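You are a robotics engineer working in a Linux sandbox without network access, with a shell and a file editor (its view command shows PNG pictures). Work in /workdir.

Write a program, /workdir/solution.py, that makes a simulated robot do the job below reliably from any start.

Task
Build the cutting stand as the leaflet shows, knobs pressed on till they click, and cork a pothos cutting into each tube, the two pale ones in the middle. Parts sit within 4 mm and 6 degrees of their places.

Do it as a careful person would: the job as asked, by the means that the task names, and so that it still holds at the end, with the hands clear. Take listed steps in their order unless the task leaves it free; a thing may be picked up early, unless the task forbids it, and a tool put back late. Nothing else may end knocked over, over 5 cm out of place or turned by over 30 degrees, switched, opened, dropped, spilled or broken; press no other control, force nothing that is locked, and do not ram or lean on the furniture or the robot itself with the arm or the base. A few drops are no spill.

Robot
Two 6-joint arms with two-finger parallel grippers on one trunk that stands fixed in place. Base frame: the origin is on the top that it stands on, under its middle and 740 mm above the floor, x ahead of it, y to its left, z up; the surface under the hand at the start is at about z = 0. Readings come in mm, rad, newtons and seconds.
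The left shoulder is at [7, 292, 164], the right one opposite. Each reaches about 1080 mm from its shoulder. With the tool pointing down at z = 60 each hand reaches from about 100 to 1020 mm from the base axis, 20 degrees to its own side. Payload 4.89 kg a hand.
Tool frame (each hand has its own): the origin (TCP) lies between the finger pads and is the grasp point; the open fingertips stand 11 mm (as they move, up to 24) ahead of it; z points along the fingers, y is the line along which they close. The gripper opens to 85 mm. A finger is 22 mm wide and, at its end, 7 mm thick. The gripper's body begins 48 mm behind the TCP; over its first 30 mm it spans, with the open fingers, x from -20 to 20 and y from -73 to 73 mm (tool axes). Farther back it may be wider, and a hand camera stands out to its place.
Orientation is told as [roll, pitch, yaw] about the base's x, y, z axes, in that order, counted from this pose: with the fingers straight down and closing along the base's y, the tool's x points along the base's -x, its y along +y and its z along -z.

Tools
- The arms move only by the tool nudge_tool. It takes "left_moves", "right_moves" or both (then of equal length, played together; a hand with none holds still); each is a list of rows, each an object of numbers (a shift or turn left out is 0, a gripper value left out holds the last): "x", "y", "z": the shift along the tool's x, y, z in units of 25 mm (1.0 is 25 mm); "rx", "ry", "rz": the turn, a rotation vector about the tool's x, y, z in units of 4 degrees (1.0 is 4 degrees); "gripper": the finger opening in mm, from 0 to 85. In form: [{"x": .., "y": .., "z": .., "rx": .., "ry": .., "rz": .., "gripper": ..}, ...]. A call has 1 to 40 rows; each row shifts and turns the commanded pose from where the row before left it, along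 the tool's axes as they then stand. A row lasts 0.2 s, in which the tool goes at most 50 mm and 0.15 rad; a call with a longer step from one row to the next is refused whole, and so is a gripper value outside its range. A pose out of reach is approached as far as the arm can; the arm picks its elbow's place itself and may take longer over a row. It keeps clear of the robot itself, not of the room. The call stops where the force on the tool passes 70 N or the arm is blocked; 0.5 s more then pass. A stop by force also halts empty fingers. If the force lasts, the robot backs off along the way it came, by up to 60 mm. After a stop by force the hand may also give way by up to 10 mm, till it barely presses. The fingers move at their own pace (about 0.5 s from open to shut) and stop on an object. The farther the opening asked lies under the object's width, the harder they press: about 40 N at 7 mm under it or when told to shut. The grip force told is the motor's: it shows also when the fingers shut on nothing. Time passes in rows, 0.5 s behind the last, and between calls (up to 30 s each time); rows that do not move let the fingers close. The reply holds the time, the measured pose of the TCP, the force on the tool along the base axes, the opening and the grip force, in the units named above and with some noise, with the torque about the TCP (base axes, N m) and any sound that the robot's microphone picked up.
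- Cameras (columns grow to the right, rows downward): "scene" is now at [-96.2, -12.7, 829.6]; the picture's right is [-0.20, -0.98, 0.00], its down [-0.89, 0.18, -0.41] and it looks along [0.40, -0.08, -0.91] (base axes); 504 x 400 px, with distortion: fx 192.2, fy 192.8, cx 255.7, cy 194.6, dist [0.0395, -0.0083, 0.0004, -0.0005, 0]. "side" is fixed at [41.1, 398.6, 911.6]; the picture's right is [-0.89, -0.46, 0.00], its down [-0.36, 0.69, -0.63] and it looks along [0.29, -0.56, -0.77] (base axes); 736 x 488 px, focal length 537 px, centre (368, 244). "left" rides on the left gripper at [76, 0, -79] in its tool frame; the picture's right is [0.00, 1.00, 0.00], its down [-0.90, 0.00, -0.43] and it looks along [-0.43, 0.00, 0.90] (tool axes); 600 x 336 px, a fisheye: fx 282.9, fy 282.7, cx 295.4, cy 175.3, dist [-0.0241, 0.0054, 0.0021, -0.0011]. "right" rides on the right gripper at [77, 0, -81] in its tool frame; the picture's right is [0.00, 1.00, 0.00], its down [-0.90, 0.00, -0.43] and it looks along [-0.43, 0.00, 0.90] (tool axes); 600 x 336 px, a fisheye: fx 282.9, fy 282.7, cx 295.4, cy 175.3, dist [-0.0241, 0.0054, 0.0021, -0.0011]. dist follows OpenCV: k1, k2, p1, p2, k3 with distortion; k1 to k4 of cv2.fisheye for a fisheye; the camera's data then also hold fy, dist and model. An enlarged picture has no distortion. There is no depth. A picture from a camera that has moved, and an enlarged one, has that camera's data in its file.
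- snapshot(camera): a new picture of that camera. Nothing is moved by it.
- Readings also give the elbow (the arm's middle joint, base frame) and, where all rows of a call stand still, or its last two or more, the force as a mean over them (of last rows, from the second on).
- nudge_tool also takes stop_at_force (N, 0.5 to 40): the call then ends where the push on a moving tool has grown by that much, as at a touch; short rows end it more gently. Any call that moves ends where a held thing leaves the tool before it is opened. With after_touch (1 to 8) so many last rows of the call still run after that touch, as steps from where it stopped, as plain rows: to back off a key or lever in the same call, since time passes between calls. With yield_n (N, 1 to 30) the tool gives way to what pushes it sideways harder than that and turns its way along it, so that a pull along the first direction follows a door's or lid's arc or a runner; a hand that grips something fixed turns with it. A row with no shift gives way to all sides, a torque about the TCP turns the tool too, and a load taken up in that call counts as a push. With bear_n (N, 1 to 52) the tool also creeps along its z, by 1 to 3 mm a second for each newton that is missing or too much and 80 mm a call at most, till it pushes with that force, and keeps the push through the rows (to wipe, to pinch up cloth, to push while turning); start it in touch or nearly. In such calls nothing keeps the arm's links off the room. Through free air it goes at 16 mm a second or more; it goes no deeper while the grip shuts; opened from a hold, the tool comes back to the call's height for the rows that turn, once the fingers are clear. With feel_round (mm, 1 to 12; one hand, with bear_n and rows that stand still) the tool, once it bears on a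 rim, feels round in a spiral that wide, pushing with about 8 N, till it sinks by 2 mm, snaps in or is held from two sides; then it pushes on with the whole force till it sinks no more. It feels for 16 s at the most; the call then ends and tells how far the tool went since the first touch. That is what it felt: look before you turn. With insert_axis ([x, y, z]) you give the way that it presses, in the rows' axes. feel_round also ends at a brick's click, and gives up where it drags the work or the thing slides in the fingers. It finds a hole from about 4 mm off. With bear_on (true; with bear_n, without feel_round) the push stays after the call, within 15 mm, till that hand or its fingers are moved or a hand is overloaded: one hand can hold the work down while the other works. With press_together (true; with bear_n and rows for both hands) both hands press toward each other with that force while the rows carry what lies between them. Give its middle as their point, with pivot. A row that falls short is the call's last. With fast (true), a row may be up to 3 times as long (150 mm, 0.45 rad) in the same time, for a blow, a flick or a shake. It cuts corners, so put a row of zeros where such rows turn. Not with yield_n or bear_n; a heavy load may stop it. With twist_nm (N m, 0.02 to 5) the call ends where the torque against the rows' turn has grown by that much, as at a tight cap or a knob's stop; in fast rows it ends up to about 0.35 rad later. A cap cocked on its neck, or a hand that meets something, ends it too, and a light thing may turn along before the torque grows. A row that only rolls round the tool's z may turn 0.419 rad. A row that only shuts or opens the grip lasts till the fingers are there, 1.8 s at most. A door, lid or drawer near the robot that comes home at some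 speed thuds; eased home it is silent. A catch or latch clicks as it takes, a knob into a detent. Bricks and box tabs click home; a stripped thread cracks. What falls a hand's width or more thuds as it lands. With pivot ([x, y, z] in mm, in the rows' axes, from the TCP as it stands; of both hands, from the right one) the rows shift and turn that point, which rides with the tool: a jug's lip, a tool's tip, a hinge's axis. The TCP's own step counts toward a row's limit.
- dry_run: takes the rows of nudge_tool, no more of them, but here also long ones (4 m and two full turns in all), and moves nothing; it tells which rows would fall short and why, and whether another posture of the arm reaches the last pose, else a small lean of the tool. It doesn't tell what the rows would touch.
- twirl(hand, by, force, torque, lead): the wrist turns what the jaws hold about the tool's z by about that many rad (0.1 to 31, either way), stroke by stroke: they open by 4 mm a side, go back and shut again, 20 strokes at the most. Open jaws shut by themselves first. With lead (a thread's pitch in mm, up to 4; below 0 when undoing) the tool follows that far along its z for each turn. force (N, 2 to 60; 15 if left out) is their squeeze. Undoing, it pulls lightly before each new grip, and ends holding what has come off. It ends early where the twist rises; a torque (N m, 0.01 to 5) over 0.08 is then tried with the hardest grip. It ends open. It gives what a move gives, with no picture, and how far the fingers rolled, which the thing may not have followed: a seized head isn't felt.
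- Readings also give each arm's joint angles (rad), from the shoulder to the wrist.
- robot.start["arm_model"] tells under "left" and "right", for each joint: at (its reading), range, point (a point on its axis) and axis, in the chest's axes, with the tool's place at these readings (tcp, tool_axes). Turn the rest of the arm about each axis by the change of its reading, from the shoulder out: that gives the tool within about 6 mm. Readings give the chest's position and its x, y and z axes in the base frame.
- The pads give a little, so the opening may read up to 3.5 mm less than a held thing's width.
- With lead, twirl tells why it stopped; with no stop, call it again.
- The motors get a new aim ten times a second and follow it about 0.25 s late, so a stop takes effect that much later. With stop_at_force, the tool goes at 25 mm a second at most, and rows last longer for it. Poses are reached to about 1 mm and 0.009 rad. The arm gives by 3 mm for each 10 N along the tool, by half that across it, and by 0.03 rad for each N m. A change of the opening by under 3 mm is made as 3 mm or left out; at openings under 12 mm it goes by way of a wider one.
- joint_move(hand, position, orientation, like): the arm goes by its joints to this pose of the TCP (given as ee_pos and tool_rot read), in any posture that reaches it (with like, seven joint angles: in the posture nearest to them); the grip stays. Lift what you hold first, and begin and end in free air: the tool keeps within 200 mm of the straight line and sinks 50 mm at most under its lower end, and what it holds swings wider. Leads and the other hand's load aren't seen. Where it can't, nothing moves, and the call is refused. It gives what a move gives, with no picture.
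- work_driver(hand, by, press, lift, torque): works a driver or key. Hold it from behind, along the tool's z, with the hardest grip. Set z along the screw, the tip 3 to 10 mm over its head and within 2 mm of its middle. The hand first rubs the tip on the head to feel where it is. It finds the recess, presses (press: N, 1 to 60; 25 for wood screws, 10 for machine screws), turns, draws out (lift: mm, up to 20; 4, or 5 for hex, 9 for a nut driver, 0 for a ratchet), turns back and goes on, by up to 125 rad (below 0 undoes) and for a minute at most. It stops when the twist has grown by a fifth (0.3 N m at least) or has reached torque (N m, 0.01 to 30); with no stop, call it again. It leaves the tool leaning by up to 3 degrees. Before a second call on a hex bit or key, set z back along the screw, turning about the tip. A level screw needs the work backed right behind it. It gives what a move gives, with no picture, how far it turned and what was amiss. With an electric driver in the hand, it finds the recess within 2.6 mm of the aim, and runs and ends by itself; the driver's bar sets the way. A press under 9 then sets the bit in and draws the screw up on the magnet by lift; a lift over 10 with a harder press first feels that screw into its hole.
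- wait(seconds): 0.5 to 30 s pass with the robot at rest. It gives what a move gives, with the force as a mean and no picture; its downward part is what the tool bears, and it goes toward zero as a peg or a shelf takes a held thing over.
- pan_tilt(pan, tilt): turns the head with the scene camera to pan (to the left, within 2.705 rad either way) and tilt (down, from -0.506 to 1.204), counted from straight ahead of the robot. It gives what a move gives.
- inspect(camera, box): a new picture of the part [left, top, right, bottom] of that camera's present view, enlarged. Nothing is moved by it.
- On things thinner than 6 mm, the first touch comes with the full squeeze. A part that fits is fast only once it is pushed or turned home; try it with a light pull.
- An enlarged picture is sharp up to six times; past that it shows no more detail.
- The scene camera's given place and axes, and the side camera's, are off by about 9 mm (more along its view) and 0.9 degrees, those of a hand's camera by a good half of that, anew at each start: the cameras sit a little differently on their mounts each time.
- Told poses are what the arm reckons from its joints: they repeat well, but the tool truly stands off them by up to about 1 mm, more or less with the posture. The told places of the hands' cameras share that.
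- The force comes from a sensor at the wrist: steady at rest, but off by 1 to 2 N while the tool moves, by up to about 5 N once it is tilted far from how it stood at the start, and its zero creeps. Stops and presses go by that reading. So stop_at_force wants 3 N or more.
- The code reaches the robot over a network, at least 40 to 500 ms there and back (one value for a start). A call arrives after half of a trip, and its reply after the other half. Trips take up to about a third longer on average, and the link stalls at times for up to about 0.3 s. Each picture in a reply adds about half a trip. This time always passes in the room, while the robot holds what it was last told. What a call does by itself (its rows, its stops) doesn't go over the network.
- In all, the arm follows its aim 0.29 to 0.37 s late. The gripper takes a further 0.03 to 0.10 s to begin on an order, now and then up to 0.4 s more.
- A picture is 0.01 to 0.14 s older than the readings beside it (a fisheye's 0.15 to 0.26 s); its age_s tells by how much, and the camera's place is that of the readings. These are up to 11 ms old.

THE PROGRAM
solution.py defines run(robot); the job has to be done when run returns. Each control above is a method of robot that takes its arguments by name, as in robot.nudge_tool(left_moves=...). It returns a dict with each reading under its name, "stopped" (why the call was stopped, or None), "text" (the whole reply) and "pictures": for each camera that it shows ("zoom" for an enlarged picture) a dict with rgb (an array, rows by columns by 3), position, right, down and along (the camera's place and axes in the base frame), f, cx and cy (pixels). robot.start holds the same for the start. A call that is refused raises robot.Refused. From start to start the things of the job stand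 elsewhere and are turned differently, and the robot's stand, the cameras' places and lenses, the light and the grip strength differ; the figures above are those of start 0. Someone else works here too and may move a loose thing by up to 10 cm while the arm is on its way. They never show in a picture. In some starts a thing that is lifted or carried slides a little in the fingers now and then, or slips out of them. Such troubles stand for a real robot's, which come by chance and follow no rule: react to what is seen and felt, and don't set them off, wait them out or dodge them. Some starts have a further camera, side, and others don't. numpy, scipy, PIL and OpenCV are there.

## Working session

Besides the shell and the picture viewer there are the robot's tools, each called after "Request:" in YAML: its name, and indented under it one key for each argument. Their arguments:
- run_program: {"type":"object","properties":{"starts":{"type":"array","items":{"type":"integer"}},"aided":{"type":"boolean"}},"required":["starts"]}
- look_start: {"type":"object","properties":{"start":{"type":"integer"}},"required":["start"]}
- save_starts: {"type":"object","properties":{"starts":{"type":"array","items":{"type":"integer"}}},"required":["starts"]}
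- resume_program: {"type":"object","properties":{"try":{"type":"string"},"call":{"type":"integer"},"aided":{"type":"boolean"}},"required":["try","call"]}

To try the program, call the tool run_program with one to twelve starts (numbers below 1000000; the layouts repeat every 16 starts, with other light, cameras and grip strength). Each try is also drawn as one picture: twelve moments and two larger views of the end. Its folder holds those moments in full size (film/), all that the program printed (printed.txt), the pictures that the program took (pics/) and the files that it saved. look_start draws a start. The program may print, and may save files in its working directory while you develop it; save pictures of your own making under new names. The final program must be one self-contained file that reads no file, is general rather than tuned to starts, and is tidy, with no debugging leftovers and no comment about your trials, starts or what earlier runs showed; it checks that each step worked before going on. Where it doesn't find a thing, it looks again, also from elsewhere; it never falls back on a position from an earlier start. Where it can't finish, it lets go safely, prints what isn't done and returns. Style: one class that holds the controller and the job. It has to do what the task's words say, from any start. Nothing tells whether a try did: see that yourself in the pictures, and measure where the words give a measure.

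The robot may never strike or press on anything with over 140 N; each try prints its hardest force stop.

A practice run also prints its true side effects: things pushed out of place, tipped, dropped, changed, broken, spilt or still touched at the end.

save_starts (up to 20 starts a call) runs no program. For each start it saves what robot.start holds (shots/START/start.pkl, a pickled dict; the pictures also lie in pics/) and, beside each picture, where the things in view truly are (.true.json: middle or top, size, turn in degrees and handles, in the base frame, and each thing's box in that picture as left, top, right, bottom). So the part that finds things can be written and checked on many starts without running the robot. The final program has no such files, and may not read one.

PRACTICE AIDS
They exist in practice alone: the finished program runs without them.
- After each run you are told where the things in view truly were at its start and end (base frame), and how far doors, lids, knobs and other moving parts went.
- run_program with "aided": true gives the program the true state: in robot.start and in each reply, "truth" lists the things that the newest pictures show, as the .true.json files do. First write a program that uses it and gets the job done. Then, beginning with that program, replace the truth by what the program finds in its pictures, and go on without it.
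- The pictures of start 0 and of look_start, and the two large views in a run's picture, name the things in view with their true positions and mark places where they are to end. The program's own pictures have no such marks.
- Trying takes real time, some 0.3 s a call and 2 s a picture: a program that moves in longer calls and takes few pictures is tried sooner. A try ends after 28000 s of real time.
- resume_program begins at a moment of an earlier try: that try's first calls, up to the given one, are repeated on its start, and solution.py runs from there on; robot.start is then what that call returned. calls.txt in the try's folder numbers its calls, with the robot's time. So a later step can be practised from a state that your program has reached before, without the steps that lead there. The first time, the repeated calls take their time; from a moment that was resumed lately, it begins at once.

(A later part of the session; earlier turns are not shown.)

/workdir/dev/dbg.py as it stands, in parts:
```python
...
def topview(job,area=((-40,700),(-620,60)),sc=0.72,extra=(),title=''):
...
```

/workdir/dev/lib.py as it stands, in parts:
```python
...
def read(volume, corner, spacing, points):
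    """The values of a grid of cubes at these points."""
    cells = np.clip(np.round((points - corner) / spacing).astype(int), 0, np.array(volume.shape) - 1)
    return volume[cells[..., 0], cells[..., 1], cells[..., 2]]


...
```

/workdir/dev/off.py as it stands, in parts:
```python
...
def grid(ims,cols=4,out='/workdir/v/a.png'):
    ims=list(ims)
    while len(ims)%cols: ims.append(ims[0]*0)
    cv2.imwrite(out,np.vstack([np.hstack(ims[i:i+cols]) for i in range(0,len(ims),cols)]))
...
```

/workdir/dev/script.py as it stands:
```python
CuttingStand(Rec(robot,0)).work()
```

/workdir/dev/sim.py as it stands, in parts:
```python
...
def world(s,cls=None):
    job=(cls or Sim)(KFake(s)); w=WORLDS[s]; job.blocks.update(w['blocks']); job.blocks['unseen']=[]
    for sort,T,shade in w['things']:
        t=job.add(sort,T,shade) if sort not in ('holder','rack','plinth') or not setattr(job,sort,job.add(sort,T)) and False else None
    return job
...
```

```bash
cd /workdir && sed -n 1,250p dev/p7_job.py
```

```text
    # ------------------------------------------------------------ planning

    def ease(self, hand, poses, way, without, spare=0.0):
        """How well the open hand comes to each pose along its fingers, up to 2; far below zero if it doesn't."""
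        pads, body = np.vstack([pad_balls(way.opening), pad_balls(way.width)]), hand_balls(way.opening)
        blocks, top = self.obstacles_for(hand, [*without, "top"]), self.blocks["top"]
        alive, room = np.flatnonzero(gap(placed_balls(poses, pads), pads[:, 3], top) > 1), np.full(len(poses), -9.0)
        tips = rest = np.full(len(alive), 1e3)
        for back in (0, 22, APPROACH):
            T = poses[alive] @ pose(-back * Z)
            tips = np.minimum(tips, gap(placed_balls(T, pads), pads[:, 3], blocks))
            rest = np.minimum(rest, self.room_at(hand, T, body, blocks + top))
            free = (tips > 0.5 + spare / 2) & (rest > 1.5 + spare)
            alive, tips, rest = alive[free], tips[free], rest[free]
        stretch = 1 - ramp(joints_for(self.arms[hand], poses[alive])[0][:, 2], 0.3, 0.9)
        room[alive] = np.minimum(tips, 6) / 6 + np.minimum(rest, 24) / 24 - stretch
        for side, failed in self.failures:
            room -= (side == hand) * np.exp(-np.linalg.norm((poses - failed)[:, :3] * (3, 3, 3, 0.05), axis=(1, 2)))
        return room

    def put_ease(self, hand, thing, held, way, places, height, spare=0.0):
        """The tool poses that let the held thing down to these places from this height, and the ease of each."""
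        puts = places @ np.linalg.inv(held)
        without = [thing.name] + [tube.name for tube in self.all_of("tube") if tube.on is self.plinth
                                  and np.linalg.norm(tube.T[:2, 3] - places[0, :2, 3]) < 5]
        room = self.ease(hand, puts, way, without, spare)
        free = np.flatnonzero(room > -5)
        over = self.room_at(hand, shifted(puts[free], height * Z), hand_balls(way.width), self.obstacles_for(hand, without))
        room[free[over < 3 + spare]] = -9
        return puts, room

    def best_takes(self, thing, frame, ways, hands, without):
        """For each hand and each of the ways, told in this frame, of taking the thing: the best tool pose, if any."""
        options = []
        for hand, way in itertools.product(hands, ways):
            takes = frame @ way.poses
            scores = self.ease(hand, takes, way, without) - way.cost - 0.3 * (1 + takes[:, 2, 2])
            if thing.sort == "cutting":
                balls = np.vstack([pad_balls(way.opening), hand_balls(way.opening)])
                scores += np.minimum(gap(placed_balls(takes, balls), balls[:, 3], self.blocks[thing.name][-1:]), 0) / 20
            take = takes[scores.argmax()]
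            options.append(SimpleNamespace(hand=hand, way=way, score=scores.max(), take=take, held=np.linalg.inv(take) @ thing.T))
        return [option for option in options if option.score > -4]

    def brushing(self, thing, option, shifts):
        """How much the thing would brush its neighbours if it were moved by these shifts; endless if the hand would."""
        blocks, balls = self.obstacles_for(option.hand, [thing.name, "top"]), thing.kind.balls
        hand_itself = np.vstack([pad_balls(option.way.width), hand_balls(option.way.width)])
        path = np.vstack([np.linspace(a, b, 7) for a, b in zip([0 * X, *shifts], shifts)])
        if self.room_at(option.hand, shifted(np.tile(option.take, (len(path), 1, 1)), path), hand_itself, blocks).min() < 0:
            return np.inf
        at = (carry(thing.T, balls[:, :3]) + path[:, None]).reshape(-1, 1, 3)
        depth = np.maximum(balls[:, 3] - gap(at, np.zeros(1), blocks).reshape(len(path), -1), 0)
        return 0.0 if thing.on else np.maximum(depth - depth[0], 0).max(0).sum() / 15

    def way_out(self, thing, option):
        """Shifts that lift the thing from among its neighbours or out of its hole, and what they cost."""
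        if thing.on:
            ways = [[(60 if thing.on is self.rack else thing.kind.entry + 18) * thing.T[:3, 2]]]
        else:
            slides = [far * aside + 3 * Z for far in (25, 55, 95) for aside in level_ways(thing.T, 45)]
            ways = [[60 * Z]] + [[slide, slide + 60 * Z] for slide in slides]
        best = (None, 9.0)
        for shifts in ways:
            if best[1] > 0.2:
                cost = self.brushing(thing, option, shifts) + (len(shifts) - 1) * np.linalg.norm(shifts[0]) / 150
                best = min(best, (shifts, cost), key=lambda way: way[1])
        return best

    def plan(self, thing, seat=None, hands=HANDS):
        """The best grasp by which a hand takes the thing and, if a seat is given, sets it there; None if there is none."""
        options = self.best_takes(thing, thing.T, thing.kind.grasps, hands, [thing.name])
        for option in options * (seat is not None):
            places, height = self.plinth.T @ seat @ thing.kind.rolls, thing.kind.entry + HOVER
            option.score += self.put_ease(option.hand, thing, option.held, option.way, places, height, 1.5)[1].max()
        options = sorted((option for option in options if option.score > -4), key=lambda option: -option.score)[:6]
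        for option in options:
            option.lift, cost = self.way_out(thing, option)
            option.score -= cost
        return max((option for option in options if option.lift), key=lambda option: option.score, default=None)

    def free_spots(self, thing, near):
        """Level poses on the top at which the thing could rest clear of all else, the best first, and how good they are."""
        spots = ground(((120, 620), (-470, 330)))[::10, ::10].reshape(-1, 3)
        spots = np.stack([flat_pose(*spot, yaw) for spot in spots for yaw in range(0, 360, 45)])
        blocks = self.obstacles([thing.name, "top"]) + [block(self.plinth.T, (200, 60, 100))]
        blocks += [rod(arm.base * (1, 1, 0), arm.base, 170) for arm in self.arms.values()]
        balls, places = thing.kind.balls[::len(thing.kind.balls) // 12 + 1], spots @ thing.kind.rests[0]
        room = gap(placed_balls(places, balls), balls[:, 3], blocks)
        room = np.minimum(room, 50) + 0.5 * np.minimum(gap(places[:, None, :3, 3], np.zeros(1), blocks), 100) - 1e3 * (room < 8)
        merit = room / 40 - np.linalg.norm(places[:, :3, 3] - near, axis=1) / 500
        order = np.argsort(-merit)[:min(200, np.sum(merit > -5))]
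        return spots[order], merit[order]

    # ------------------------------------------------------------ taking and setting down

    def in_place(self, thing, view):
        """Whether a last view from just before the grasp still shows the thing where it was."""
        if thing.sort == "cutting":
            body = carry(thing.T, np.outer(np.arange(-80, 15, 3), Z))
            colour = np.maximum(*(tint_at([view], name, body)[0] for name in ("cork", "stem")))
            share = np.mean(colour[sighted(view, body)[1]].tolist() + [1])
        else:
            subject = thing.on if thing.sort == "tube" else thing
            share = abs(fit(subject.kind.shape, subject.T, [view], ON_TOP, (3, 2), firmness=30.0)[1]) if subject else 1
        log('  in place', round(share, 2))
        return share > 0.3

    def reach_for(self, thing, plan):
        """Brings the open fingers round the thing. Returns whether they got there without meeting anything."""
        hand, self.examined = plan.hand, None
        log('  reach', thing.name, hand, 'w', plan.way.width, plan.way.opening, 'tilt', round(angle_between(plan.held[:3, 2], -Z)), fmt(plan.take), 'score', round(plan.score, 2), np.round(plan.lift[0]))
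        thing.tries += 1
        self.failures.append((hand, plan.take))
        if not self.travel(hand, plan.take @ pose(-APPROACH * Z), plan.way.opening):
            log('  no way to the grasp')
            return False
        if not self.in_place(thing, self.shoot(hand, [thing.name, *([thing.on.name] if thing.on else [])])):
            return False
        if self.slide(hand, plan.take, 25, stop_at_force=5 if thing.sort == "cutting" else 10):
            self.release(hand, plan.way.opening)
            return False
        return True

    def pick(self, thing, plan):
        """Takes the thing by the planned grasp and lifts it. Returns whether the hand holds it."""
        hand, way = plan.hand, plan.way
        if not self.reach_for(thing, plan):
            return False
        for under in thing.kind.closing:
            if not self.squeezes(hand):
                self.grip(hand, way.width - under)
            if self.squeezes(hand) and thing.sort == "cutting":
                self.settle(hand)
        if not self.holds(hand) or abs(self.width(hand) - way.width + 1) > (9 if thing.sort == "cutting" else 4):
            log('  grasp failed')
            self.release(hand, way.opening)
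            if thing.sort == "tube" and thing.tries > 1:
                self.forget(thing, thing.T[:3, 3])
            return False
        self.failures.pop()
        off = twist_between(plan.held, np.linalg.inv(self.tool(hand)) @ thing.T)
        self.note_hold(hand, thing, twisted(plan.held, off * (1, 0, 1, 0, 1, 0)))
        self.note(thing, None)
        self.shoot(hand); log('  HOLD0', thing.name, self.robot.n, np.round(thing.held[:3].ravel(), 4).tolist())
        for shift in plan.lift:
            self.slide(hand, shifted(plan.take, shift), 70)
            if not self.still_held(hand, thing):
                return False
        return True

    def rake(self, thing):
        """Drags a thing that can't be taken into the open: a cutting astride its stem, the rest under the fingertips."""
        soft, middle = thing.sort == "cutting", middle_of(thing.kind.shape, thing.T)
        column = np.array([(0, 0, 0, 22), (0, 0, 45, 36), (0, 0, 100, 55), (0, 0, 170, 60)], float)
        slides = [far * aside for far in (25, 50, 85) for aside in level_ways(thing.T, 30) if aside @ thing.T[:3, 2] > -0.6]
        blocks = self.obstacles([thing.name, "top"]) + [b for hand in HANDS for b in self.arm_blocks(hand, self.rest[hand])]
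        room = gap(middle + np.array(slides)[:, None] + column[:, :3], column[:, 3], blocks)
        gains = np.minimum(room, 30) / 8 - np.linalg.norm(slides, axis=1) / 100
        back = pose(middle + (200 - hits(middle + 200 * Z, -Z[None], self.blocks[thing.name])[0]) * Z)
        options = self.best_takes(thing, *((thing.T, ASTRIDE_STEM) if soft else (back, ON_ITS_BACK)), HANDS, [])
        options = sorted(options, key=lambda option: -option.score)[:4]
        for option in options:
            merits = gains - [0.5 * self.brushing(thing, option, [slide]) for slide in slides]
            option.lift, option.score = [slides[merits.argmax()]], option.score + merits.max()
        plan = max(options, key=lambda option: option.score, default=None)
        log('RAKE', thing.name, plan and round(plan.score, 2))
        if plan and plan.score > -np.inf and self.reach_for(thing, plan):
            if not soft:
                self.slide(plan.hand, shifted(plan.take, -12 * Z), 10, stop_at_force=5)
            press = {"stop_at_force": 6} if soft else {"bear_n": 6}
            self.slide(plan.hand, shifted(self.aim[plan.hand], plan.lift[0]), 25, **press)
            self.note(thing, shifted(thing.T, (self.tool(plan.hand) - plan.take)[:3, 3] * (1, 1, 0)))
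            self.release(plan.hand, plan.way.opening)

    def note_hold(self, hand, thing, held):
        thing.held = held
        self.load[hand] = np.column_stack([carry(held, thing.kind.balls[:, :3]), thing.kind.balls[:, 3]])

    def still_held(self, hand, thing):
        """Whether the thing is still in the fingers; if not, it is given up as lost below them."""
        if len(self.load[hand]) and not self.holds(hand):
            self.forget(thing, self.tool(hand)[:3, 3] * (1, 1, 0))
            self.load[hand], above = np.zeros((0, 4)), shifted(self.aim[hand], 50 * Z)
            if self.room_at(hand, above[None], hand_balls(self.width(hand)), self.obstacles_for(hand)) > 5:
                self.slide(hand, above, 80)
        return len(self.load[hand]) > 0

    def bring(self, hand, thing, goal):
        """Carries the held thing till the tool is at the goal. Returns whether it got there, still holding it."""
        arrived = self.travel(hand, goal)
        if not arrived: log('  not brought', self.state['stopped'], np.round(apart(goal, self.tool(hand))))
        return self.still_held(hand, thing) and arrived

    def release(self, hand, opening):
        """Opens the fingers and draws them back."""
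        self.grip(hand, opening)
        self.load[hand] = np.zeros((0, 4))
        self.slide(hand, self.aim[hand] @ pose(-APPROACH * Z), 80)

    def see_hold(self, hand, thing, own):
        """Lets the other hand look at the held thing from the side, and notes how it sits in the fingers.

        Returns by how much that moves its lower end.
        """
        rest, tool, before = self.rest[hand], self.tool(hand), thing.held
        self.rest[hand], thing.T = self.joints(hand), tool @ before
        views = self.look_at(other(hand), thing, 3, [own])
        middle, fits = carry(tool, 14 * Z), []
        for degrees in (0, -12, 12, -24, 24, -38, 38):
            T = pose(middle, turn(tool[:3, 1], degrees)) @ pose(-middle) @ thing.T
            if thing.sort == "cutting":
                fits.append(fit_cutting(T, views, (14, 8, 5, 3, 2), firmness=1.0))
            elif thing.sort == "tube":
                fits.append(fit_tube(T, views))
            else:
                fits.append(fit(thing.kind.shape, T, views, FREE, (10, 6, 3, 2), firmness=2.0))
        T, share = max(fits, key=lambda found: found[1] - apart(found[0], thing.T)[1] / 300)
        log('  see hold', len(views), round(share, 2), np.round(twist_between(before, np.linalg.inv(tool) @ T) * (1, 1, 1, 57, 57, 57), 1), [(round(s, 2), round(apart(F, thing.T)[1])) for F, s in fits])
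        self.rest[hand], thing.T = rest, None
        if len(views) > 1 and share > (0.2 if thing.sort == "cutting" else 0.4):
            self.note_hold(hand, thing, np.linalg.inv(tool) @ T)
        end = thing.kind.balls[:, 2].min() * Z
        return np.linalg.norm(carry(thing.held, end) - carry(before, end))

    def set_down(self, hand, thing, way):
        """Lays the held thing on a free part of the top; failing that, on what lies below it."""
        spots, merit = self.free_spots(thing, self.tool(hand)[:3, 3] * (0.5, 0.3, 0) + 150 * X)
        grasp = np.linalg.inv(thing.held)
        lies = sorted((rest @ roll for rest in thing.kind.rests for roll in thing.kind.rolls), key=lambda T: (T @ grasp)[2, 2])
        lies = np.stack([shifted(T, above * Z) for T in lies[:3] for above in (0, 8, 22)])
        places = (spots[:, None] @ lies).reshape(-1, 4, 4)
        puts, room = self.put_ease(hand, thing, thing.held, way, places, 45)
        merit = np.repeat(merit, len(lies)) + room - 2 * puts[:, 2, 2] - places[:, 2, 3] / 10
        merit -= 0.05 * np.abs(joints_for(self.arms[hand], puts)[0] - self.joints(hand)).sum(1)
        for best in np.argsort(-merit)[:min(20, np.sum(room > -5)):4]:
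            if len(self.load[hand]) and self.bring(hand, thing, shifted(puts[best], 45 * Z)):
                self.slide(hand, shifted(puts[best], -2 * Z), 25, stop_at_force=4)
                self.note(thing, places[best])
                self.release(hand, way.opening)
                log('  set down', thing.name, fmt(thing.T))
        if len(self.load[hand]):
            self.let_go(hand, way.opening)
            self.forget(thing, self.tool(hand)[:3, 3] * (1, 1, 0))

    def let_go(self, hand, opening):
        """Lowers what the hand holds till it touches, and opens the fingers."""
        self.slide(hand, shifted(self.aim[hand], -self.aim[hand][2, 3] * Z), 25, stop_at_force=4)
        self.release(hand, opening)
```

```bash
cd /workdir && sed -n 250,480p dev/p7_job.py; cat dev/p8_run.py dev/p9_dev.py
```

```text
        self.release(hand, opening)

    # ------------------------------------------------------------ fitting

    def track_stand(self, hand, view):
        """Corrects the stand's place by the view. Returns whether the view agrees with it."""
        guide = next((rail for rail in self.all_of("rail") if rail.on is self.plinth), self.plinth)
        veil(view, self.screens([guide.name]) + ball_blocks(self.tool(hand), self.load[hand], 4))
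        T, share = fit(guide.kind.shape, guide.T, [view], ON_TOP, (4, 2, 2), firmness=100.0)
        log('  track', guide.name, round(share, 2), np.round(twist_between(guide.T, T)[[0, 1, 5]] * (1, 1, 57.3), 2))
        if share > 0.5:
            self.note(self.plinth, T @ np.linalg.inv(guide.T) @ self.plinth.T)
        return not 0 <= share < 0.3

    def hover(self, hand, thing, way, seat):
        """Brings the held thing over its seat. Gives the pose that it is to have on the plinth, or None."""
        height, places = thing.kind.entry + HOVER, seat @ thing.kind.rolls
        puts, room = self.put_ease(hand, thing, thing.held, way, self.plinth.T @ places, height, -1.5)
        turning = np.abs(joints_for(self.arms[hand], shifted(puts, height * Z))[0] - self.joints(hand)).sum(1)
        if not np.any(room > -5): log('  no put')
        for best in np.argsort(0.2 * np.sqrt(turning) - room)[:min(3, np.sum(room > -5))]:
            if len(self.load[hand]) and self.bring(hand, thing, shifted(puts[best], height * Z)):
                return places[best]
        return None

    def let_down(self, hand, thing, put):
        """Lowers the held thing till the tool is at put, feeling round on a rim that it meets. Returns whether it is home."""
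        soft = thing.sort == "cutting"
        self.park(other(hand))
        self.slide(hand, shifted(put, (thing.kind.entry + 4) * Z), 40, stop_at_force=8)
        for _ in range(3):
            down = self.aim[hand][2, 3] - put[2, 3] + (1.5 if soft else 9)
            met = self.slide(hand, shifted(self.aim[hand], -down * Z), 10 if down < 40 else 25, stop_at_force=4 if soft else 8)
            short = self.tool(hand)[2, 3] - put[2, 3]
            log('  left to go', round(short, 1))
            if short < {"cutting": 7, "knob": 7, "tube": 11}.get(thing.sort, 3.5):
                return bool(met) or soft
            if soft or not self.holds(hand):
                break
            self.send(hand, [self.aim[hand]] * 2, bear_n=10, feel_round=5, insert_axis=(-self.aim[hand][2, :3]).tolist())
            if self.tool(hand)[2, 3] - put[2, 3] > short - 2:
                break
        return False

    def insert(self, hand, thing, way, seat):
        """Sets the held thing into its seat on the plinth and lets go; if it doesn't go home, it is laid aside."""
        hold_known, stand_known, misses = thing.sort != "cutting", False, 0
        for _ in range(7):
            place = self.hover(hand, thing, way, seat) if misses < 3 else None
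            if place is None:
                break
            view = self.shoot(hand)
            log('  HOLD', thing.name, self.robot.n, np.round(thing.held[:3].ravel(), 4).tolist())
            if not self.track_stand(hand, view) and not stand_known:
                self.follow(other(hand), self.plinth)
                stand_known = True
                continue
            if not hold_known and self.see_hold(hand, thing, view) > 6:
                continue
            put = self.plinth.T @ place @ np.linalg.inv(thing.held)
            if self.let_down(hand, thing, put) or not self.holds(hand):
                self.note(thing, self.plinth.T @ place, self.plinth)
                self.release(hand, way.opening)
                break
            self.slide(hand, shifted(self.aim[hand], (put[2, 3] + thing.kind.entry + HOVER - self.aim[hand][2, 3]) * Z), 40)
            if self.still_held(hand, thing):
                self.failures.append((hand, put))
                self.follow(other(hand), self.plinth)
            hold_known, misses = False, misses + 1
        if len(self.load[hand]):
            self.set_down(hand, thing, way)

    def press(self, hand, point, force):
        """Presses down on the point with the fingertips. Returns how much higher it was met; None if out of reach."""
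        opening, tips = 13, pose((0, 0, -fingertip(13)))
        poses = np.stack([pose(point, turn(Z, yaw) @ FINGERS_DOWN) @ tips for yaw in ALL_ROUND])
        room = self.room_at(hand, shifted(poses, 3 * Z), hand_balls(opening), self.obstacles_for(hand))
        best = np.argmax(np.minimum(room, 20) - np.abs(joints_for(self.arms[hand], poses)[0] - self.joints(hand)).sum(1))
        if room[best] < 3 or not self.travel(hand, shifted(poses[best], 30 * Z), opening):
            return None
        self.slide(hand, shifted(poses[best], -6 * Z), 25, stop_at_force=4)
        met = self.tool(hand)[2, 3] - poses[best][2, 3]
        log('  touch', round(met, 1))
        if force and -4 < met < 12:
            self.slide(hand, shifted(poses[best], -22 * Z), 10, stop_at_force=force)
            self.slide(hand, shifted(poses[best], 6 * Z), 25)
            self.slide(hand, shifted(poses[best], -6 * Z), 15, stop_at_force=4)
            met = self.tool(hand)[2, 3] - poses[best][2, 3]
            log('  pressed', round(met, 1))
        self.slide(hand, shifted(poses[best], 40 * Z), 80)
        return met

    def looks_seated(self, thing, views):
        if thing.sort == "cutting":
            T, share = fit_corked(thing.T, views)
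        else:
            T, share = fit(thing.kind.shape, thing.T, views, FREE, (5, 3, 2), firmness=5.0)
        log('  seated', thing.name, len(views), round(share, 2), np.round(twist_between(thing.T, T) * (1, 1, 1, 57, 57, 57), 1))
        return share > (0.5 if len(views) < 2 else 0.3) and apart(T, thing.T)[0] < 3.5

    def seated(self, hand, thing):
        """Whether the thing sits in its seat: a knob is pressed and felt, a tube is felt, the rest are looked at."""
        if thing.sort in ("knob", "tube"):
            top = carry(thing.T, (22.5 if thing.sort == "knob" else 145) * Z)
            met = self.press(hand, top, 40 if thing.sort == "knob" else 0)
            if thing.sort == "knob" and self.clicks <= sum(knob.on is self.plinth for knob in self.all_of("knob")) - 1:
                log('  no click')
                met = self.press(hand, top, 40)
            return met is None or abs(met) < 2.5
        views = [self.shoot(hand, [thing.name])]
        return self.looks_seated(thing, views) or self.looks_seated(thing, self.look_at(hand, thing, 3, views))

    # ------------------------------------------------------------ the job

    def best_plan(self, things, seat=None):
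        """Chooses among the things, looks closely at the chosen one and plans its grasp. Gives both."""
        plans = [(thing, self.plan(thing, seat)) for thing in things]
        thing, plan = max(plans, key=lambda pair: (pair[1].score if pair[1] else -9) - 0.3 * pair[0].tries)
        if thing is self.examined:
            return thing, plan
        hand = plan.hand if plan else nearer_hand(thing.T[:3, 3])
        if not self.examine(hand, thing):
            return None, None
        plan = self.plan(thing, seat, [hand])
        return thing, plan if plan and plan.score > 1 + (seat is not None) else self.plan(thing, seat)

    def cuttings_near(self, blocks, distance):
        """The loose cuttings that lie over these blocks or within this distance of them."""
        balls = KINDS["cutting"].balls
        return [cutting for cutting in self.unfitted("cutting") if not cutting.on and gap(
            carry(cutting.T, balls[:, :3]) - np.outer((0, 20, 40), Z)[:, None], balls[:, 3], blocks).min() < distance]

    def move_aside(self, things):
        """Lays one of the things on a free part of the top; one that can't be taken is raked into the open."""
        thing, plan = self.best_plan(things)
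        log('ASIDE', thing and thing.name, bool(plan))
        if plan and (plan.score > -1 or thing.sort != "cutting" or thing.tries > 1):
            if self.pick(thing, plan):
                self.set_down(plan.hand, thing, plan.way)
        elif thing and not thing.on:
            thing.tries += 1
            self.rake(thing)

    def make_way(self, thing):
        """Helps a thing that can't go straight to its seat: it is laid aside, or a cutting that hinders it."""
        near = [cutting for cutting in self.cuttings_near(self.blocks[thing.name], 70) if cutting is not thing]
        if thing.sort != "cutting" and not near and self.plan(thing):
            near = self.cuttings_near(self.blocks[self.plinth.name], 90)
        self.move_aside([cutting for cutting in near if cutting.tries < 4] + [thing] * (thing.sort == "cutting") or [thing])

    def fitted(self, sort, seat):
        """The thing of this sort that is known to sit in this seat, or None."""
        return next((thing for thing in self.all_of(sort) if thing.on is self.plinth
                     and np.linalg.norm((thing.T - self.plinth.T @ seat)[:3, 3]) < 10), None)

    def install(self, sort, seat, shade):
        """Does one step of the leaflet. Returns whether it is done."""
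        hand = nearer_hand(carry(self.plinth.T, seat[:3, 3]))
        for _ in range(12):
            if not self.search(sort, lambda: self.fitted(sort, seat) or self.unfitted(sort, shade)):
                break
            thing = self.fitted(sort, seat)
            if thing and self.seated(hand, thing):
                return True
            if thing:
                self.examined = None
                self.examine(hand, thing)
                continue
            things = sorted(self.unfitted(sort, shade), key=lambda thing: thing.on is self.rack)
            thing, plan = self.best_plan(things[:1] if sort == "tube" else things, seat)
            if thing is None or thing.on is self.plinth:
                continue
            if not (plan and (plan.score > 0.5 or thing.tries or sort != "cutting")):
                self.make_way(thing)
            elif self.pick(thing, plan):
                hand = plan.hand
                self.insert(hand, thing, plan.way, seat)
        return False

    def take_stock(self):
        """Finds all the parts."""
        self.survey()
        for thing in self.all_of("knob", "cutting"):
            if not thing.sure and not thing.on:
                self.examine(nearer_hand(thing.T[:3, 3]), thing)
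        self.search("cutting", lambda: len(self.all_of("cutting")) == 4, 8)
        self.blocks["unseen"] = []

    def clear_parts(self):
        """Takes the cuttings off the parts that they lie on."""
        for _ in range(10):
            parts = [b for thing in self.all_of("plinth", "rail", "upright", "knob") for b in self.blocks[thing.name]]
            lying = self.cuttings_near(parts, 5)
            if not lying and len(self.all_of("upright", "knob")) < 4:
                lying = [cutting for cutting in self.unfitted("cutting") if cutting.T[2, 3] > 24 and not cutting.on]
            lying = [cutting for cutting in lying if cutting.tries < 4]
            if lying:
                self.move_aside(lying)

    def check_cuttings(self, steps):
        """Looks the cuttings over and corks any again that isn't home. Gives the steps that stay undone."""
        corks = np.array([carry(self.plinth.T @ seat, 8 * Z) for _, seat, _ in steps])
        views = self.look(nearer_hand(corks[0]), corks, 3, 260, [cutting.name for cutting in self.all_of("cutting")])
        home = [(step, self.fitted(*step[:2])) for step in steps]
        doubtful = [step for step, cutting in home if not (cutting and self.looks_seated(cutting, views))]
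        return [step for step in doubtful if not self.install(*step)]

    def work(self):
        """Does the whole job, leaves both hands empty and clear, and prints what isn't done."""
        undone = list(STEPS)
        try:
            self.take_stock()
            listing(self); checkpoint(self, 'stock')
            self.clear_parts()
            checkpoint(self, 'clear')
            while undone and (log('STEP', 13 - len(undone)) or self.install(*undone[0]) or undone[0][0] == "cutting"):
                undone.pop(0)
                checkpoint(self, f's{12 - len(undone)}')
            undone = undone or self.check_cuttings(STEPS[-4:])
        except self.robot.Refused as refusal:
            print("The robot refused a move:", refusal)
        for hand in HANDS:
            if len(self.load[hand]):
                self.let_go(hand, min(self.width(hand) + 15, 85))
        for hand in HANDS:
            self.park(hand)
        for sort, seat, shade in undone:
            print(f"Not done: the {shade + ' ' if shade else ''}{sort}, {seat[0, 3]:.0f} mm from the plinth's middle.")


def run(robot):
    CuttingStand(robot).work()


# ---------------------------------------------------------------- DEV ONLY
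import pickle, sys, time, os, json, traceback
LOG = None
def log(*a):
    LOG.write(' '.join(map(str, a)) + '\n'); LOG.flush()
def fmt(T):
    if T is None: return 'None'
    return '(%.1f %.1f %.1f|z %.2f %.2f %.2f|yaw %.1f)' % (*T[:3, 3], *T[:3, 2], yaw_of(T))
class Rec:
    chaos = None
    def __init__(s, robot, n0):
        s.r, s.n, s.start, s.Refused, s.out = robot, n0, robot.start, robot.Refused, open('replies.pkl', 'wb')
    def __getattr__(s, name):
        def call(**k):
            if name == 'nudge_tool' and s.chaos: s.chaos(k)
            rep = getattr(s.r, name)(**k); s.n += 1
            pickle.dump((s.n, name, k, rep), s.out); s.out.flush()
            if name == 'nudge_tool':
                h = 'left' if 'left_moves' in k else 'right'
                o = {a: b for a, b in k.items() if 'moves' not in a}
                if o or rep['stopped'] or 'sound' in rep['text'] or 'click' in rep['text'] or 'gripper' in k[h + '_moves'][0] and len(k[h + '_moves']) == 1:
                    extra = [l for l in rep['text'].split('\n') if not l.startswith(('left_', 'right_', 'time_s', 'chest', 'head pan')) and 'joints allow' not in l]
                    log(f'   #{s.n}', h[0], len(k[h + '_moves']), o, rep[h + '_ee_pos'], 'F', rep[h + '_wrist_force'], 'w', rep[h + '_grip_width'], rep[h + '_finger_force'], ' / '.join(extra).replace("the force on the tool changed by as much as was asked; the commanded pose now lies on the row's line, as far along as the tool got", 'FORCE')[:330])
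            return rep
        return call
def save_views(views, tag):
    pickle.dump([SimpleNamespace(**{**v.__dict__, 'rgb': v.rgb.astype('f2'), 'maps': {}}) for v in views], open(f'views_{tag}.pkl', 'wb'))
def load_views(path):
    V = pickle.load(open(path, 'rb'))
    for v in V: v.rgb = v.rgb.astype('f4')
    return V
def listing(job):
    for t in job.things:
        if t.sort != 'tube': log('  *', t.name, t.shade or '', fmt(t.T), t.on.name if t.on else '')
def checkpoint(job, tag):
    pickle.dump((job.robot.n, {k: (next(v) if k == 'numbers' else v) for k, v in job.__dict__.items() if k != 'robot' and not callable(v)}), open(f'ck_{tag}.pkl', 'wb'))
    log('CHECKPOINT', tag, 'call', job.robot.n, 't', job.state['time_s'])
def restore(path, robot):
    n, d = pickle.load(open(path, 'rb'))
    job = CuttingStand.__new__(CuttingStand); job.__dict__.update(d); job.robot = robot(n)
    job.numbers = itertools.count(job.numbers)
    for t in job.things: t.kind = KINDS[t.sort]
    return job
def run(robot):
    global LOG
    LOG = open('log.txt', 'w'); t0 = time.time()
    env = dict(globals()); env['robot'] = robot
    try:
        exec(compile(open('/workdir/dev/script.py').read(), 'script', 'exec'), env)
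    except Exception:
        log(traceback.format_exc()); print(traceback.format_exc()[-900:])
    log('real', round(time.time() - t0))
def chaos(job, todo):
    # todo: {sort: [fraction of the travel at which the fingers open for a moment, or None, ...]}
    def hook(k):
        h = 'left' if 'left_moves' in k else 'right'; rows = k[h + '_moves']
        held = [t for t in job.things if t.T is None]
        if len(k) == 1 and len(rows) > 7 and len(job.load[h]) and held and todo.get(held[0].sort):
            f = todo[held[0].sort].pop(0)
            if f is not None:
                i = int(f * (len(rows) - 5)); log('  CHAOS', held[0].name, i, len(rows))
                rows[i]['gripper'] = job.width(h) + 12; rows[i + 4]['gripper'] = job.opening[h]
    job.robot.chaos = hook
def go_on(job, done):
    # runs work() from a checkpoint after so many steps
    job.take_stock = lambda: None
    if done >= 0: job.clear_parts = lambda: None
    left = [max(done, 0)]; install = job.install
    def skip(*step):
        left[0] -= 1
        return left[0] >= 0 or install(*step)
    job.install = skip
    job.work()
```

```bash
cd /workdir && cat dev/sim.py dev/dbg.py; cat dev/off.py dev/ed.py dev/lg.sh build.sh; cat /tmp/h.py
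```

```text
# kinematic simulation of the whole job with perfect perception: python3 dev/sim.py LAYOUT... ; exec it with NOMAIN=1 for world()
exec(open('/workdir/dev/off.py').read())
from fake import Fake
WORLDS=pickle.load(open('/workdir/dev/worlds.pkl','rb'))
class KFake(Fake):
    n=0
    def nudge_tool(s,**k):
        st=Fake.nudge_tool(s,**k); st['stopped']=None; st['text']=''; s.n+=1
        if 'stop_at_force' in k and s.touch: st['stopped']=None
        return st
    touch=False
class Sim(CuttingStand):
    grab=None
    def shoot(s,*a,**k): return None
    def in_place(s,*a): return True
    def follow(s,*a): pass
    def track_stand(s,*a): return True
    def see_hold(s,*a): return 0
    def hold_agrees(s,*a): return True
    def seated(s,*a): return True
    def check_cuttings(s,steps): return [x for x in steps if not s.fitted(*x[:2])]
    def take_stock(s): pass
    def search(s,sort,enough,looks=0): return enough()
    def examine(s,hand,thing): s.examined=thing; return True
    def reach_for(s,thing,plan): s.grab=plan.way.width; return CuttingStand.reach_for(s,thing,plan)
    def squeezes(s,hand): return s.width(hand)<s.grab-1
    def grip(s,hand,opening):
        CuttingStand.grip(s,hand,max(opening,s.grab-2))
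    def let_down(s,hand,thing,put):
        s.park(other(hand)); s.slide(hand,put); return True
def world(s,cls=None):
    job=(cls or Sim)(KFake(s)); w=WORLDS[s]; job.blocks.update(w['blocks']); job.blocks['unseen']=[]
    for sort,T,shade in w['things']:
        t=job.add(sort,T,shade) if sort not in ('holder','rack','plinth') or not setattr(job,sort,job.add(sort,T)) and False else None
    return job
def checkpoint(*a): pass
def listing(*a): pass
if 'NOMAIN' not in globals():
    import io,contextlib
    for s in map(int,sys.argv[1:]):
        t0=time.time(); LOG=open(f'/tmp/sim{s}.txt','w'); job=world(s); out=io.StringIO()
        with contextlib.redirect_stdout(out): job.work()
        L=open(f'/tmp/sim{s}.txt').read()
        print(s,'%.0fs'%(time.time()-t0),'aside',L.count('ASIDE'),'rake',L.count('RAKE'),'noway',L.count('no way'),'notbrought',L.count('not brought'),'noput',L.count('no put'),'|',out.getvalue().replace('Not done: the ','').replace(" mm from the plinth's middle.\n",'; ')[:150],flush=True)
NOMAIN=1
exec(open('/workdir/dev/sim.py').read())
def why(job,hand,poses,way,without,name=''):
    """for each pose: what limits it"""
    pads,body=np.vstack([pad_balls(way.opening),pad_balls(way.width)]),hand_balls(way.opening)
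    groups={k:b for k,b in job.blocks.items() if k not in without and b}; groups['other arm']=job.arm_blocks(other(hand),job.rest[other(hand)])
    out=[]
    for P in poses:
        T=np.stack([P@pose(-b*Z) for b in (0,22,APPROACH)]); Q,ok=joints_for(job.arms[hand],T)
        if not ok.all(): out.append((-999,'reach',np.round(Q[np.argmin(ok)],1))); continue
        worst=[(job.clearance(hand,Q,body,[]).min(),'self')]
        for k,b in groups.items():
            worst.append((gap(placed_balls(T,pads),pads[:,3],b).min(),'pads:'+k)); h=gap(placed_balls(T,body),body[:,3],b).min()
            worst.append((h,'hand:'+k)); a=job.clearance(hand,Q,body,b).min()
            if a<h-1e-6 and a<worst[0][0]-1e-6: worst.append((a,'arm:'+k))
        out.append(min(worst))
    return out
def topview(job,area=((-40,700),(-620,60)),sc=0.72,extra=(),title=''):
    W,H=int((area[1][1]-area[1][0])*sc),int((area[0][1]-area[0][0])*sc); im=np.full((H,W,3),235,'u1')
    px=lambda p:np.round(np.stack([(area[1][1]-p[...,1])*sc,(area[0][1]-p[...,0])*sc],-1)).astype('i4')
    items=[(b[0][2,3]-1000*(k.split()[0] in('holder','leaflet','walls','trunk')),k,b) for k,bs in job.blocks.items() if k not in('top',) for b in bs]
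    for _,k,(T,half,r) in sorted(items,key=lambda x:x[0]):
        th=[t for t in job.things if t.name==k]; col={'dark':(30,110,30),'pale':(60,220,170)}.get(th[0].shade if th else 0,{'holder':(120,190,230),'upright':(60,130,200),'knob':(0,200,255)}.get(k.split()[0],(130,130,150)))
        h=cv2.convexHull(px(carry(T,brick(*[(-a,a) for a in half]))))
        cv2.fillConvexPoly(im,h,col); cv2.polylines(im,[h],True,col,max(1,int(2*r*sc)))
        if th and th[0].shade and abs(r-13.5)<.1: cv2.polylines(im,[h],True,(40,80,160),int(2*r*sc)); cv2.putText(im,f'{k.split()[1]}:{th[0].T[2,3]:.0f}',tuple(px(T[:3,3])+(8,-8)),0,0.45,(0,0,0),1)
    for p in extra: cv2.circle(im,tuple(px(np.asarray(p))),3,(0,0,255),-1)
    cv2.putText(im,title,(5,25),0,0.9,(0,0,255),2); return im
# offline preamble: loads the built program
import sys; sys.path.insert(0,'/workdir/dev')
exec(compile(open('/workdir/solution.py').read(),'/workdir/solution.py','exec'))
from mont import mont
from data import *
LOG=sys.stdout
def show(view,gamma=0.7): return (255*(np.clip(view.rgb[...,::-1],0,255)/255.)**gamma*(0.6+0.4*view.seen[...,None])).astype('u1').copy()
def dots(im,uv,col,sc=1):
    for u in np.round((uv+0.5)*sc-0.5).astype(int):
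        if 0<=u[0]<im.shape[1] and 0<=u[1]<im.shape[0]: im[u[1],u[0]]=col
def replies(run):
    out=[]; f=open(glob.glob(f'/workdir/runs/{run}*/replies.pkl')[0],'rb')
    try:
        while 1: out.append(pickle.load(f))
    except EOFError: return out
def ck(run,tag): return restore(glob.glob(f'/workdir/runs/{run}*/ck_{tag}.pkl')[0],lambda n:SimpleNamespace(n=n))
def reshoot(job,R,n,without=()):
    i=[k for k,e in enumerate(R) if e[0]==n][0]; _,name,k,rep=R[i]
    j=max(q for q in range(i) if R[q][1]=='nudge_tool'); job.state=R[j][3]; job.aim={h:job.tool(h) for h in HANDS}
    job.robot=SimpleNamespace(inspect=lambda **kw:rep,n=n); return job.shoot(k['camera'],without)
def shots(R,a,b): return [n for n,name,k,r in R if name=='inspect' and a<=n<=b]
def tr(R,n,word): return [(t['centre'],t['yaw'],t['tilt']) for e in R if e[0]==n for t in e[3].get('truth',[]) if word in t['name']]
def draw(im,v,shape,T,col=(0,255,0)):
    dots(im,project(v,outline(shape,T,v,3)[0])[0],col); return im
def pic(R,n,size=450):
    r=[e for e in R if e[0]==n][0][3]; im=r['pictures']['zoom']['rgb'][...,::-1].copy()
    im=(255*(im/255.)**0.7).astype('u1'); cv2.putText(im,str(n),(10,30),0,1,(0,0,255),2); return cv2.resize(im,(size,size),interpolation=cv2.INTER_AREA)
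def grid(ims,cols=4,out='/workdir/v/a.png'):
    ims=list(ims)
    while len(ims)%cols: ims.append(ims[0]*0)
    cv2.imwrite(out,np.vstack([np.hstack(ims[i:i+cols]) for i in range(0,len(ims),cols)]))
class End(Exception): pass
class Replay:
    """feeds recorded replies after call n; raises End after call `until`"""
    class Refused(Exception): pass
    def __init__(s,R,n,until=1e9): s.R={e[0]:e for e in R}; s.n=n; s.until=until
    def __getattr__(s,name):
        def call(**k):
            if s.n+1>s.until or s.n+1 not in s.R: raise End(name,k)
            s.n+=1; e=s.R[s.n]
            if e[1]!=name or set(e[2])!=set(k): raise End('differs',s.n,name,e[1])
            return e[3]
        return call
def replay(run,tag,until=1e9):
    R=replies(run); job=ck(run,tag); job.robot=Replay(R,job.robot.n,until); return job,R
def sub(f,*pairs):
    f='/workdir/dev/'+f; s=open(f).read()
    for a,b in pairs:
        assert a in s,(f,a)
        s=s.replace(a,b)
    open(f,'w').write(s)
def between(f,a,b,new):
    f='/workdir/dev/'+f; s=open(f).read(); i=s.index(a); j=s.index(b,i) if b else len(s)
    open(f,'w').write(s[:i]+new+s[j:])
#!/bin/bash
# short log of a run: lg.sh NNN [from-pattern]
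f=$(ls /workdir/runs/$1*/log.txt)
if [ -n "$2" ]; then sed -n "/$2/,\$p" $f; else cat $f; fi | grep -v -e HOLD -e CHECKPOINT -e '^DONE' | grep -v -E '^   #[0-9]+ . [0-9]+ \{[^}]*\} \[[^]]*\] F \[[^]]*\] w [0-9.]+ [0-9.]+ *$' | sed -e 's/stopped in row/row/; s/the commanded pose is now the measured one//' | cut -c1-${W:-210}
exec(open('/workdir/dev/off.py').read())
import re
def stem_end(T, view):
    heights = np.arange(-125, -45, 0.5)
    uv, seen = sighted(view, carry(T, np.outer(heights, Z)))
    across = unit(uv[-1] - uv[0])[::-1] * (1, -1) * view.f / project(view, carry(T, -80 * Z))[1]
    green = sample(tint(view, "green"), uv[:, None] + np.arange(-7, 7.1, 0.5)[:, None] * across)
    ridge = green[:, 8:-8].max(1) - np.minimum(green[:, 0], green[:, -1])
    return heights[np.argmin(np.cumsum((ridge - 0.5) * seen))], seen.mean()
ims=[]
for run in ('027','031_start0','031_start2'):
    R=replies(run); job=ck(run,'stock'); job.blocks={k:v for k,v in job.blocks.items() if k in('trunk','top')}
    for l in open(glob.glob(f'/workdir/runs/{run}*/log.txt')[0]):
        m=re.match(r'  HOLD(0?) cutting \d+ (\d+) (.*)',l)
        if not m: continue
        n=int(m[2]); held=np.vstack([np.reshape(eval(m[3]),(3,4)),[0,0,0,1]]); hand=[e for e in R if e[0]==n][0][2]['camera']
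        v=reshoot(job,R,n); T=job.tool(hand)@held
        sm=stem_marks(T,v,3); err=mark_errors(sm,T)[0]*project(v,carry(T,sm.local))[1]/v.f
        Tc,sh=fit(CORK,T,[v],np.r_[T[:3,2],0,0,0][:,None],(5,3,2))
        t=min(tr(R,n,'pothos') or tr(R,n-1,'pothos'),key=lambda t:np.linalg.norm(t[0]-T[:3,3]))
        print(run[-3:],n,m[1] or ' ',hand[0],'tilt',round(angle_between(held[:3,2],-Z)),'end',stem_end(T,v),'lat',np.round(err[[0,len(err)//2,-1]],1) if len(err) else None,'w %.2f'%sm.weight.mean(),'cork %.1f %.2f'%((Tc-T)[:3,3]@T[:3,2],sh),'dtilt %.0f'%(t[2]-angle_between(T[:3,2],Z)),np.round(t[0]-T[:3,3]))
```

```bash
cd /workdir && cat dev/build.sh; cat > /tmp/tv.py <<'E'
exec(open('/workdir/dev/dbg.py').read())
ims=[topview(world(s),area=((-80,700),(-620,420)),sc=0.47,title=str(s)) for s in range(16)]
grid(ims,4)
E
python3 /tmp/tv.py
```

```text
#!/bin/bash
cd /workdir/dev; cat p[1-7]_*.py > lib.py
if [ "$1" = final ]; then cat lib.py p8_run.py > ../solution.py; else cat lib.py p9_dev.py > ../solution.py; fi
python3 -c "compile(open('/workdir/solution.py').read(),'s','exec')"
```

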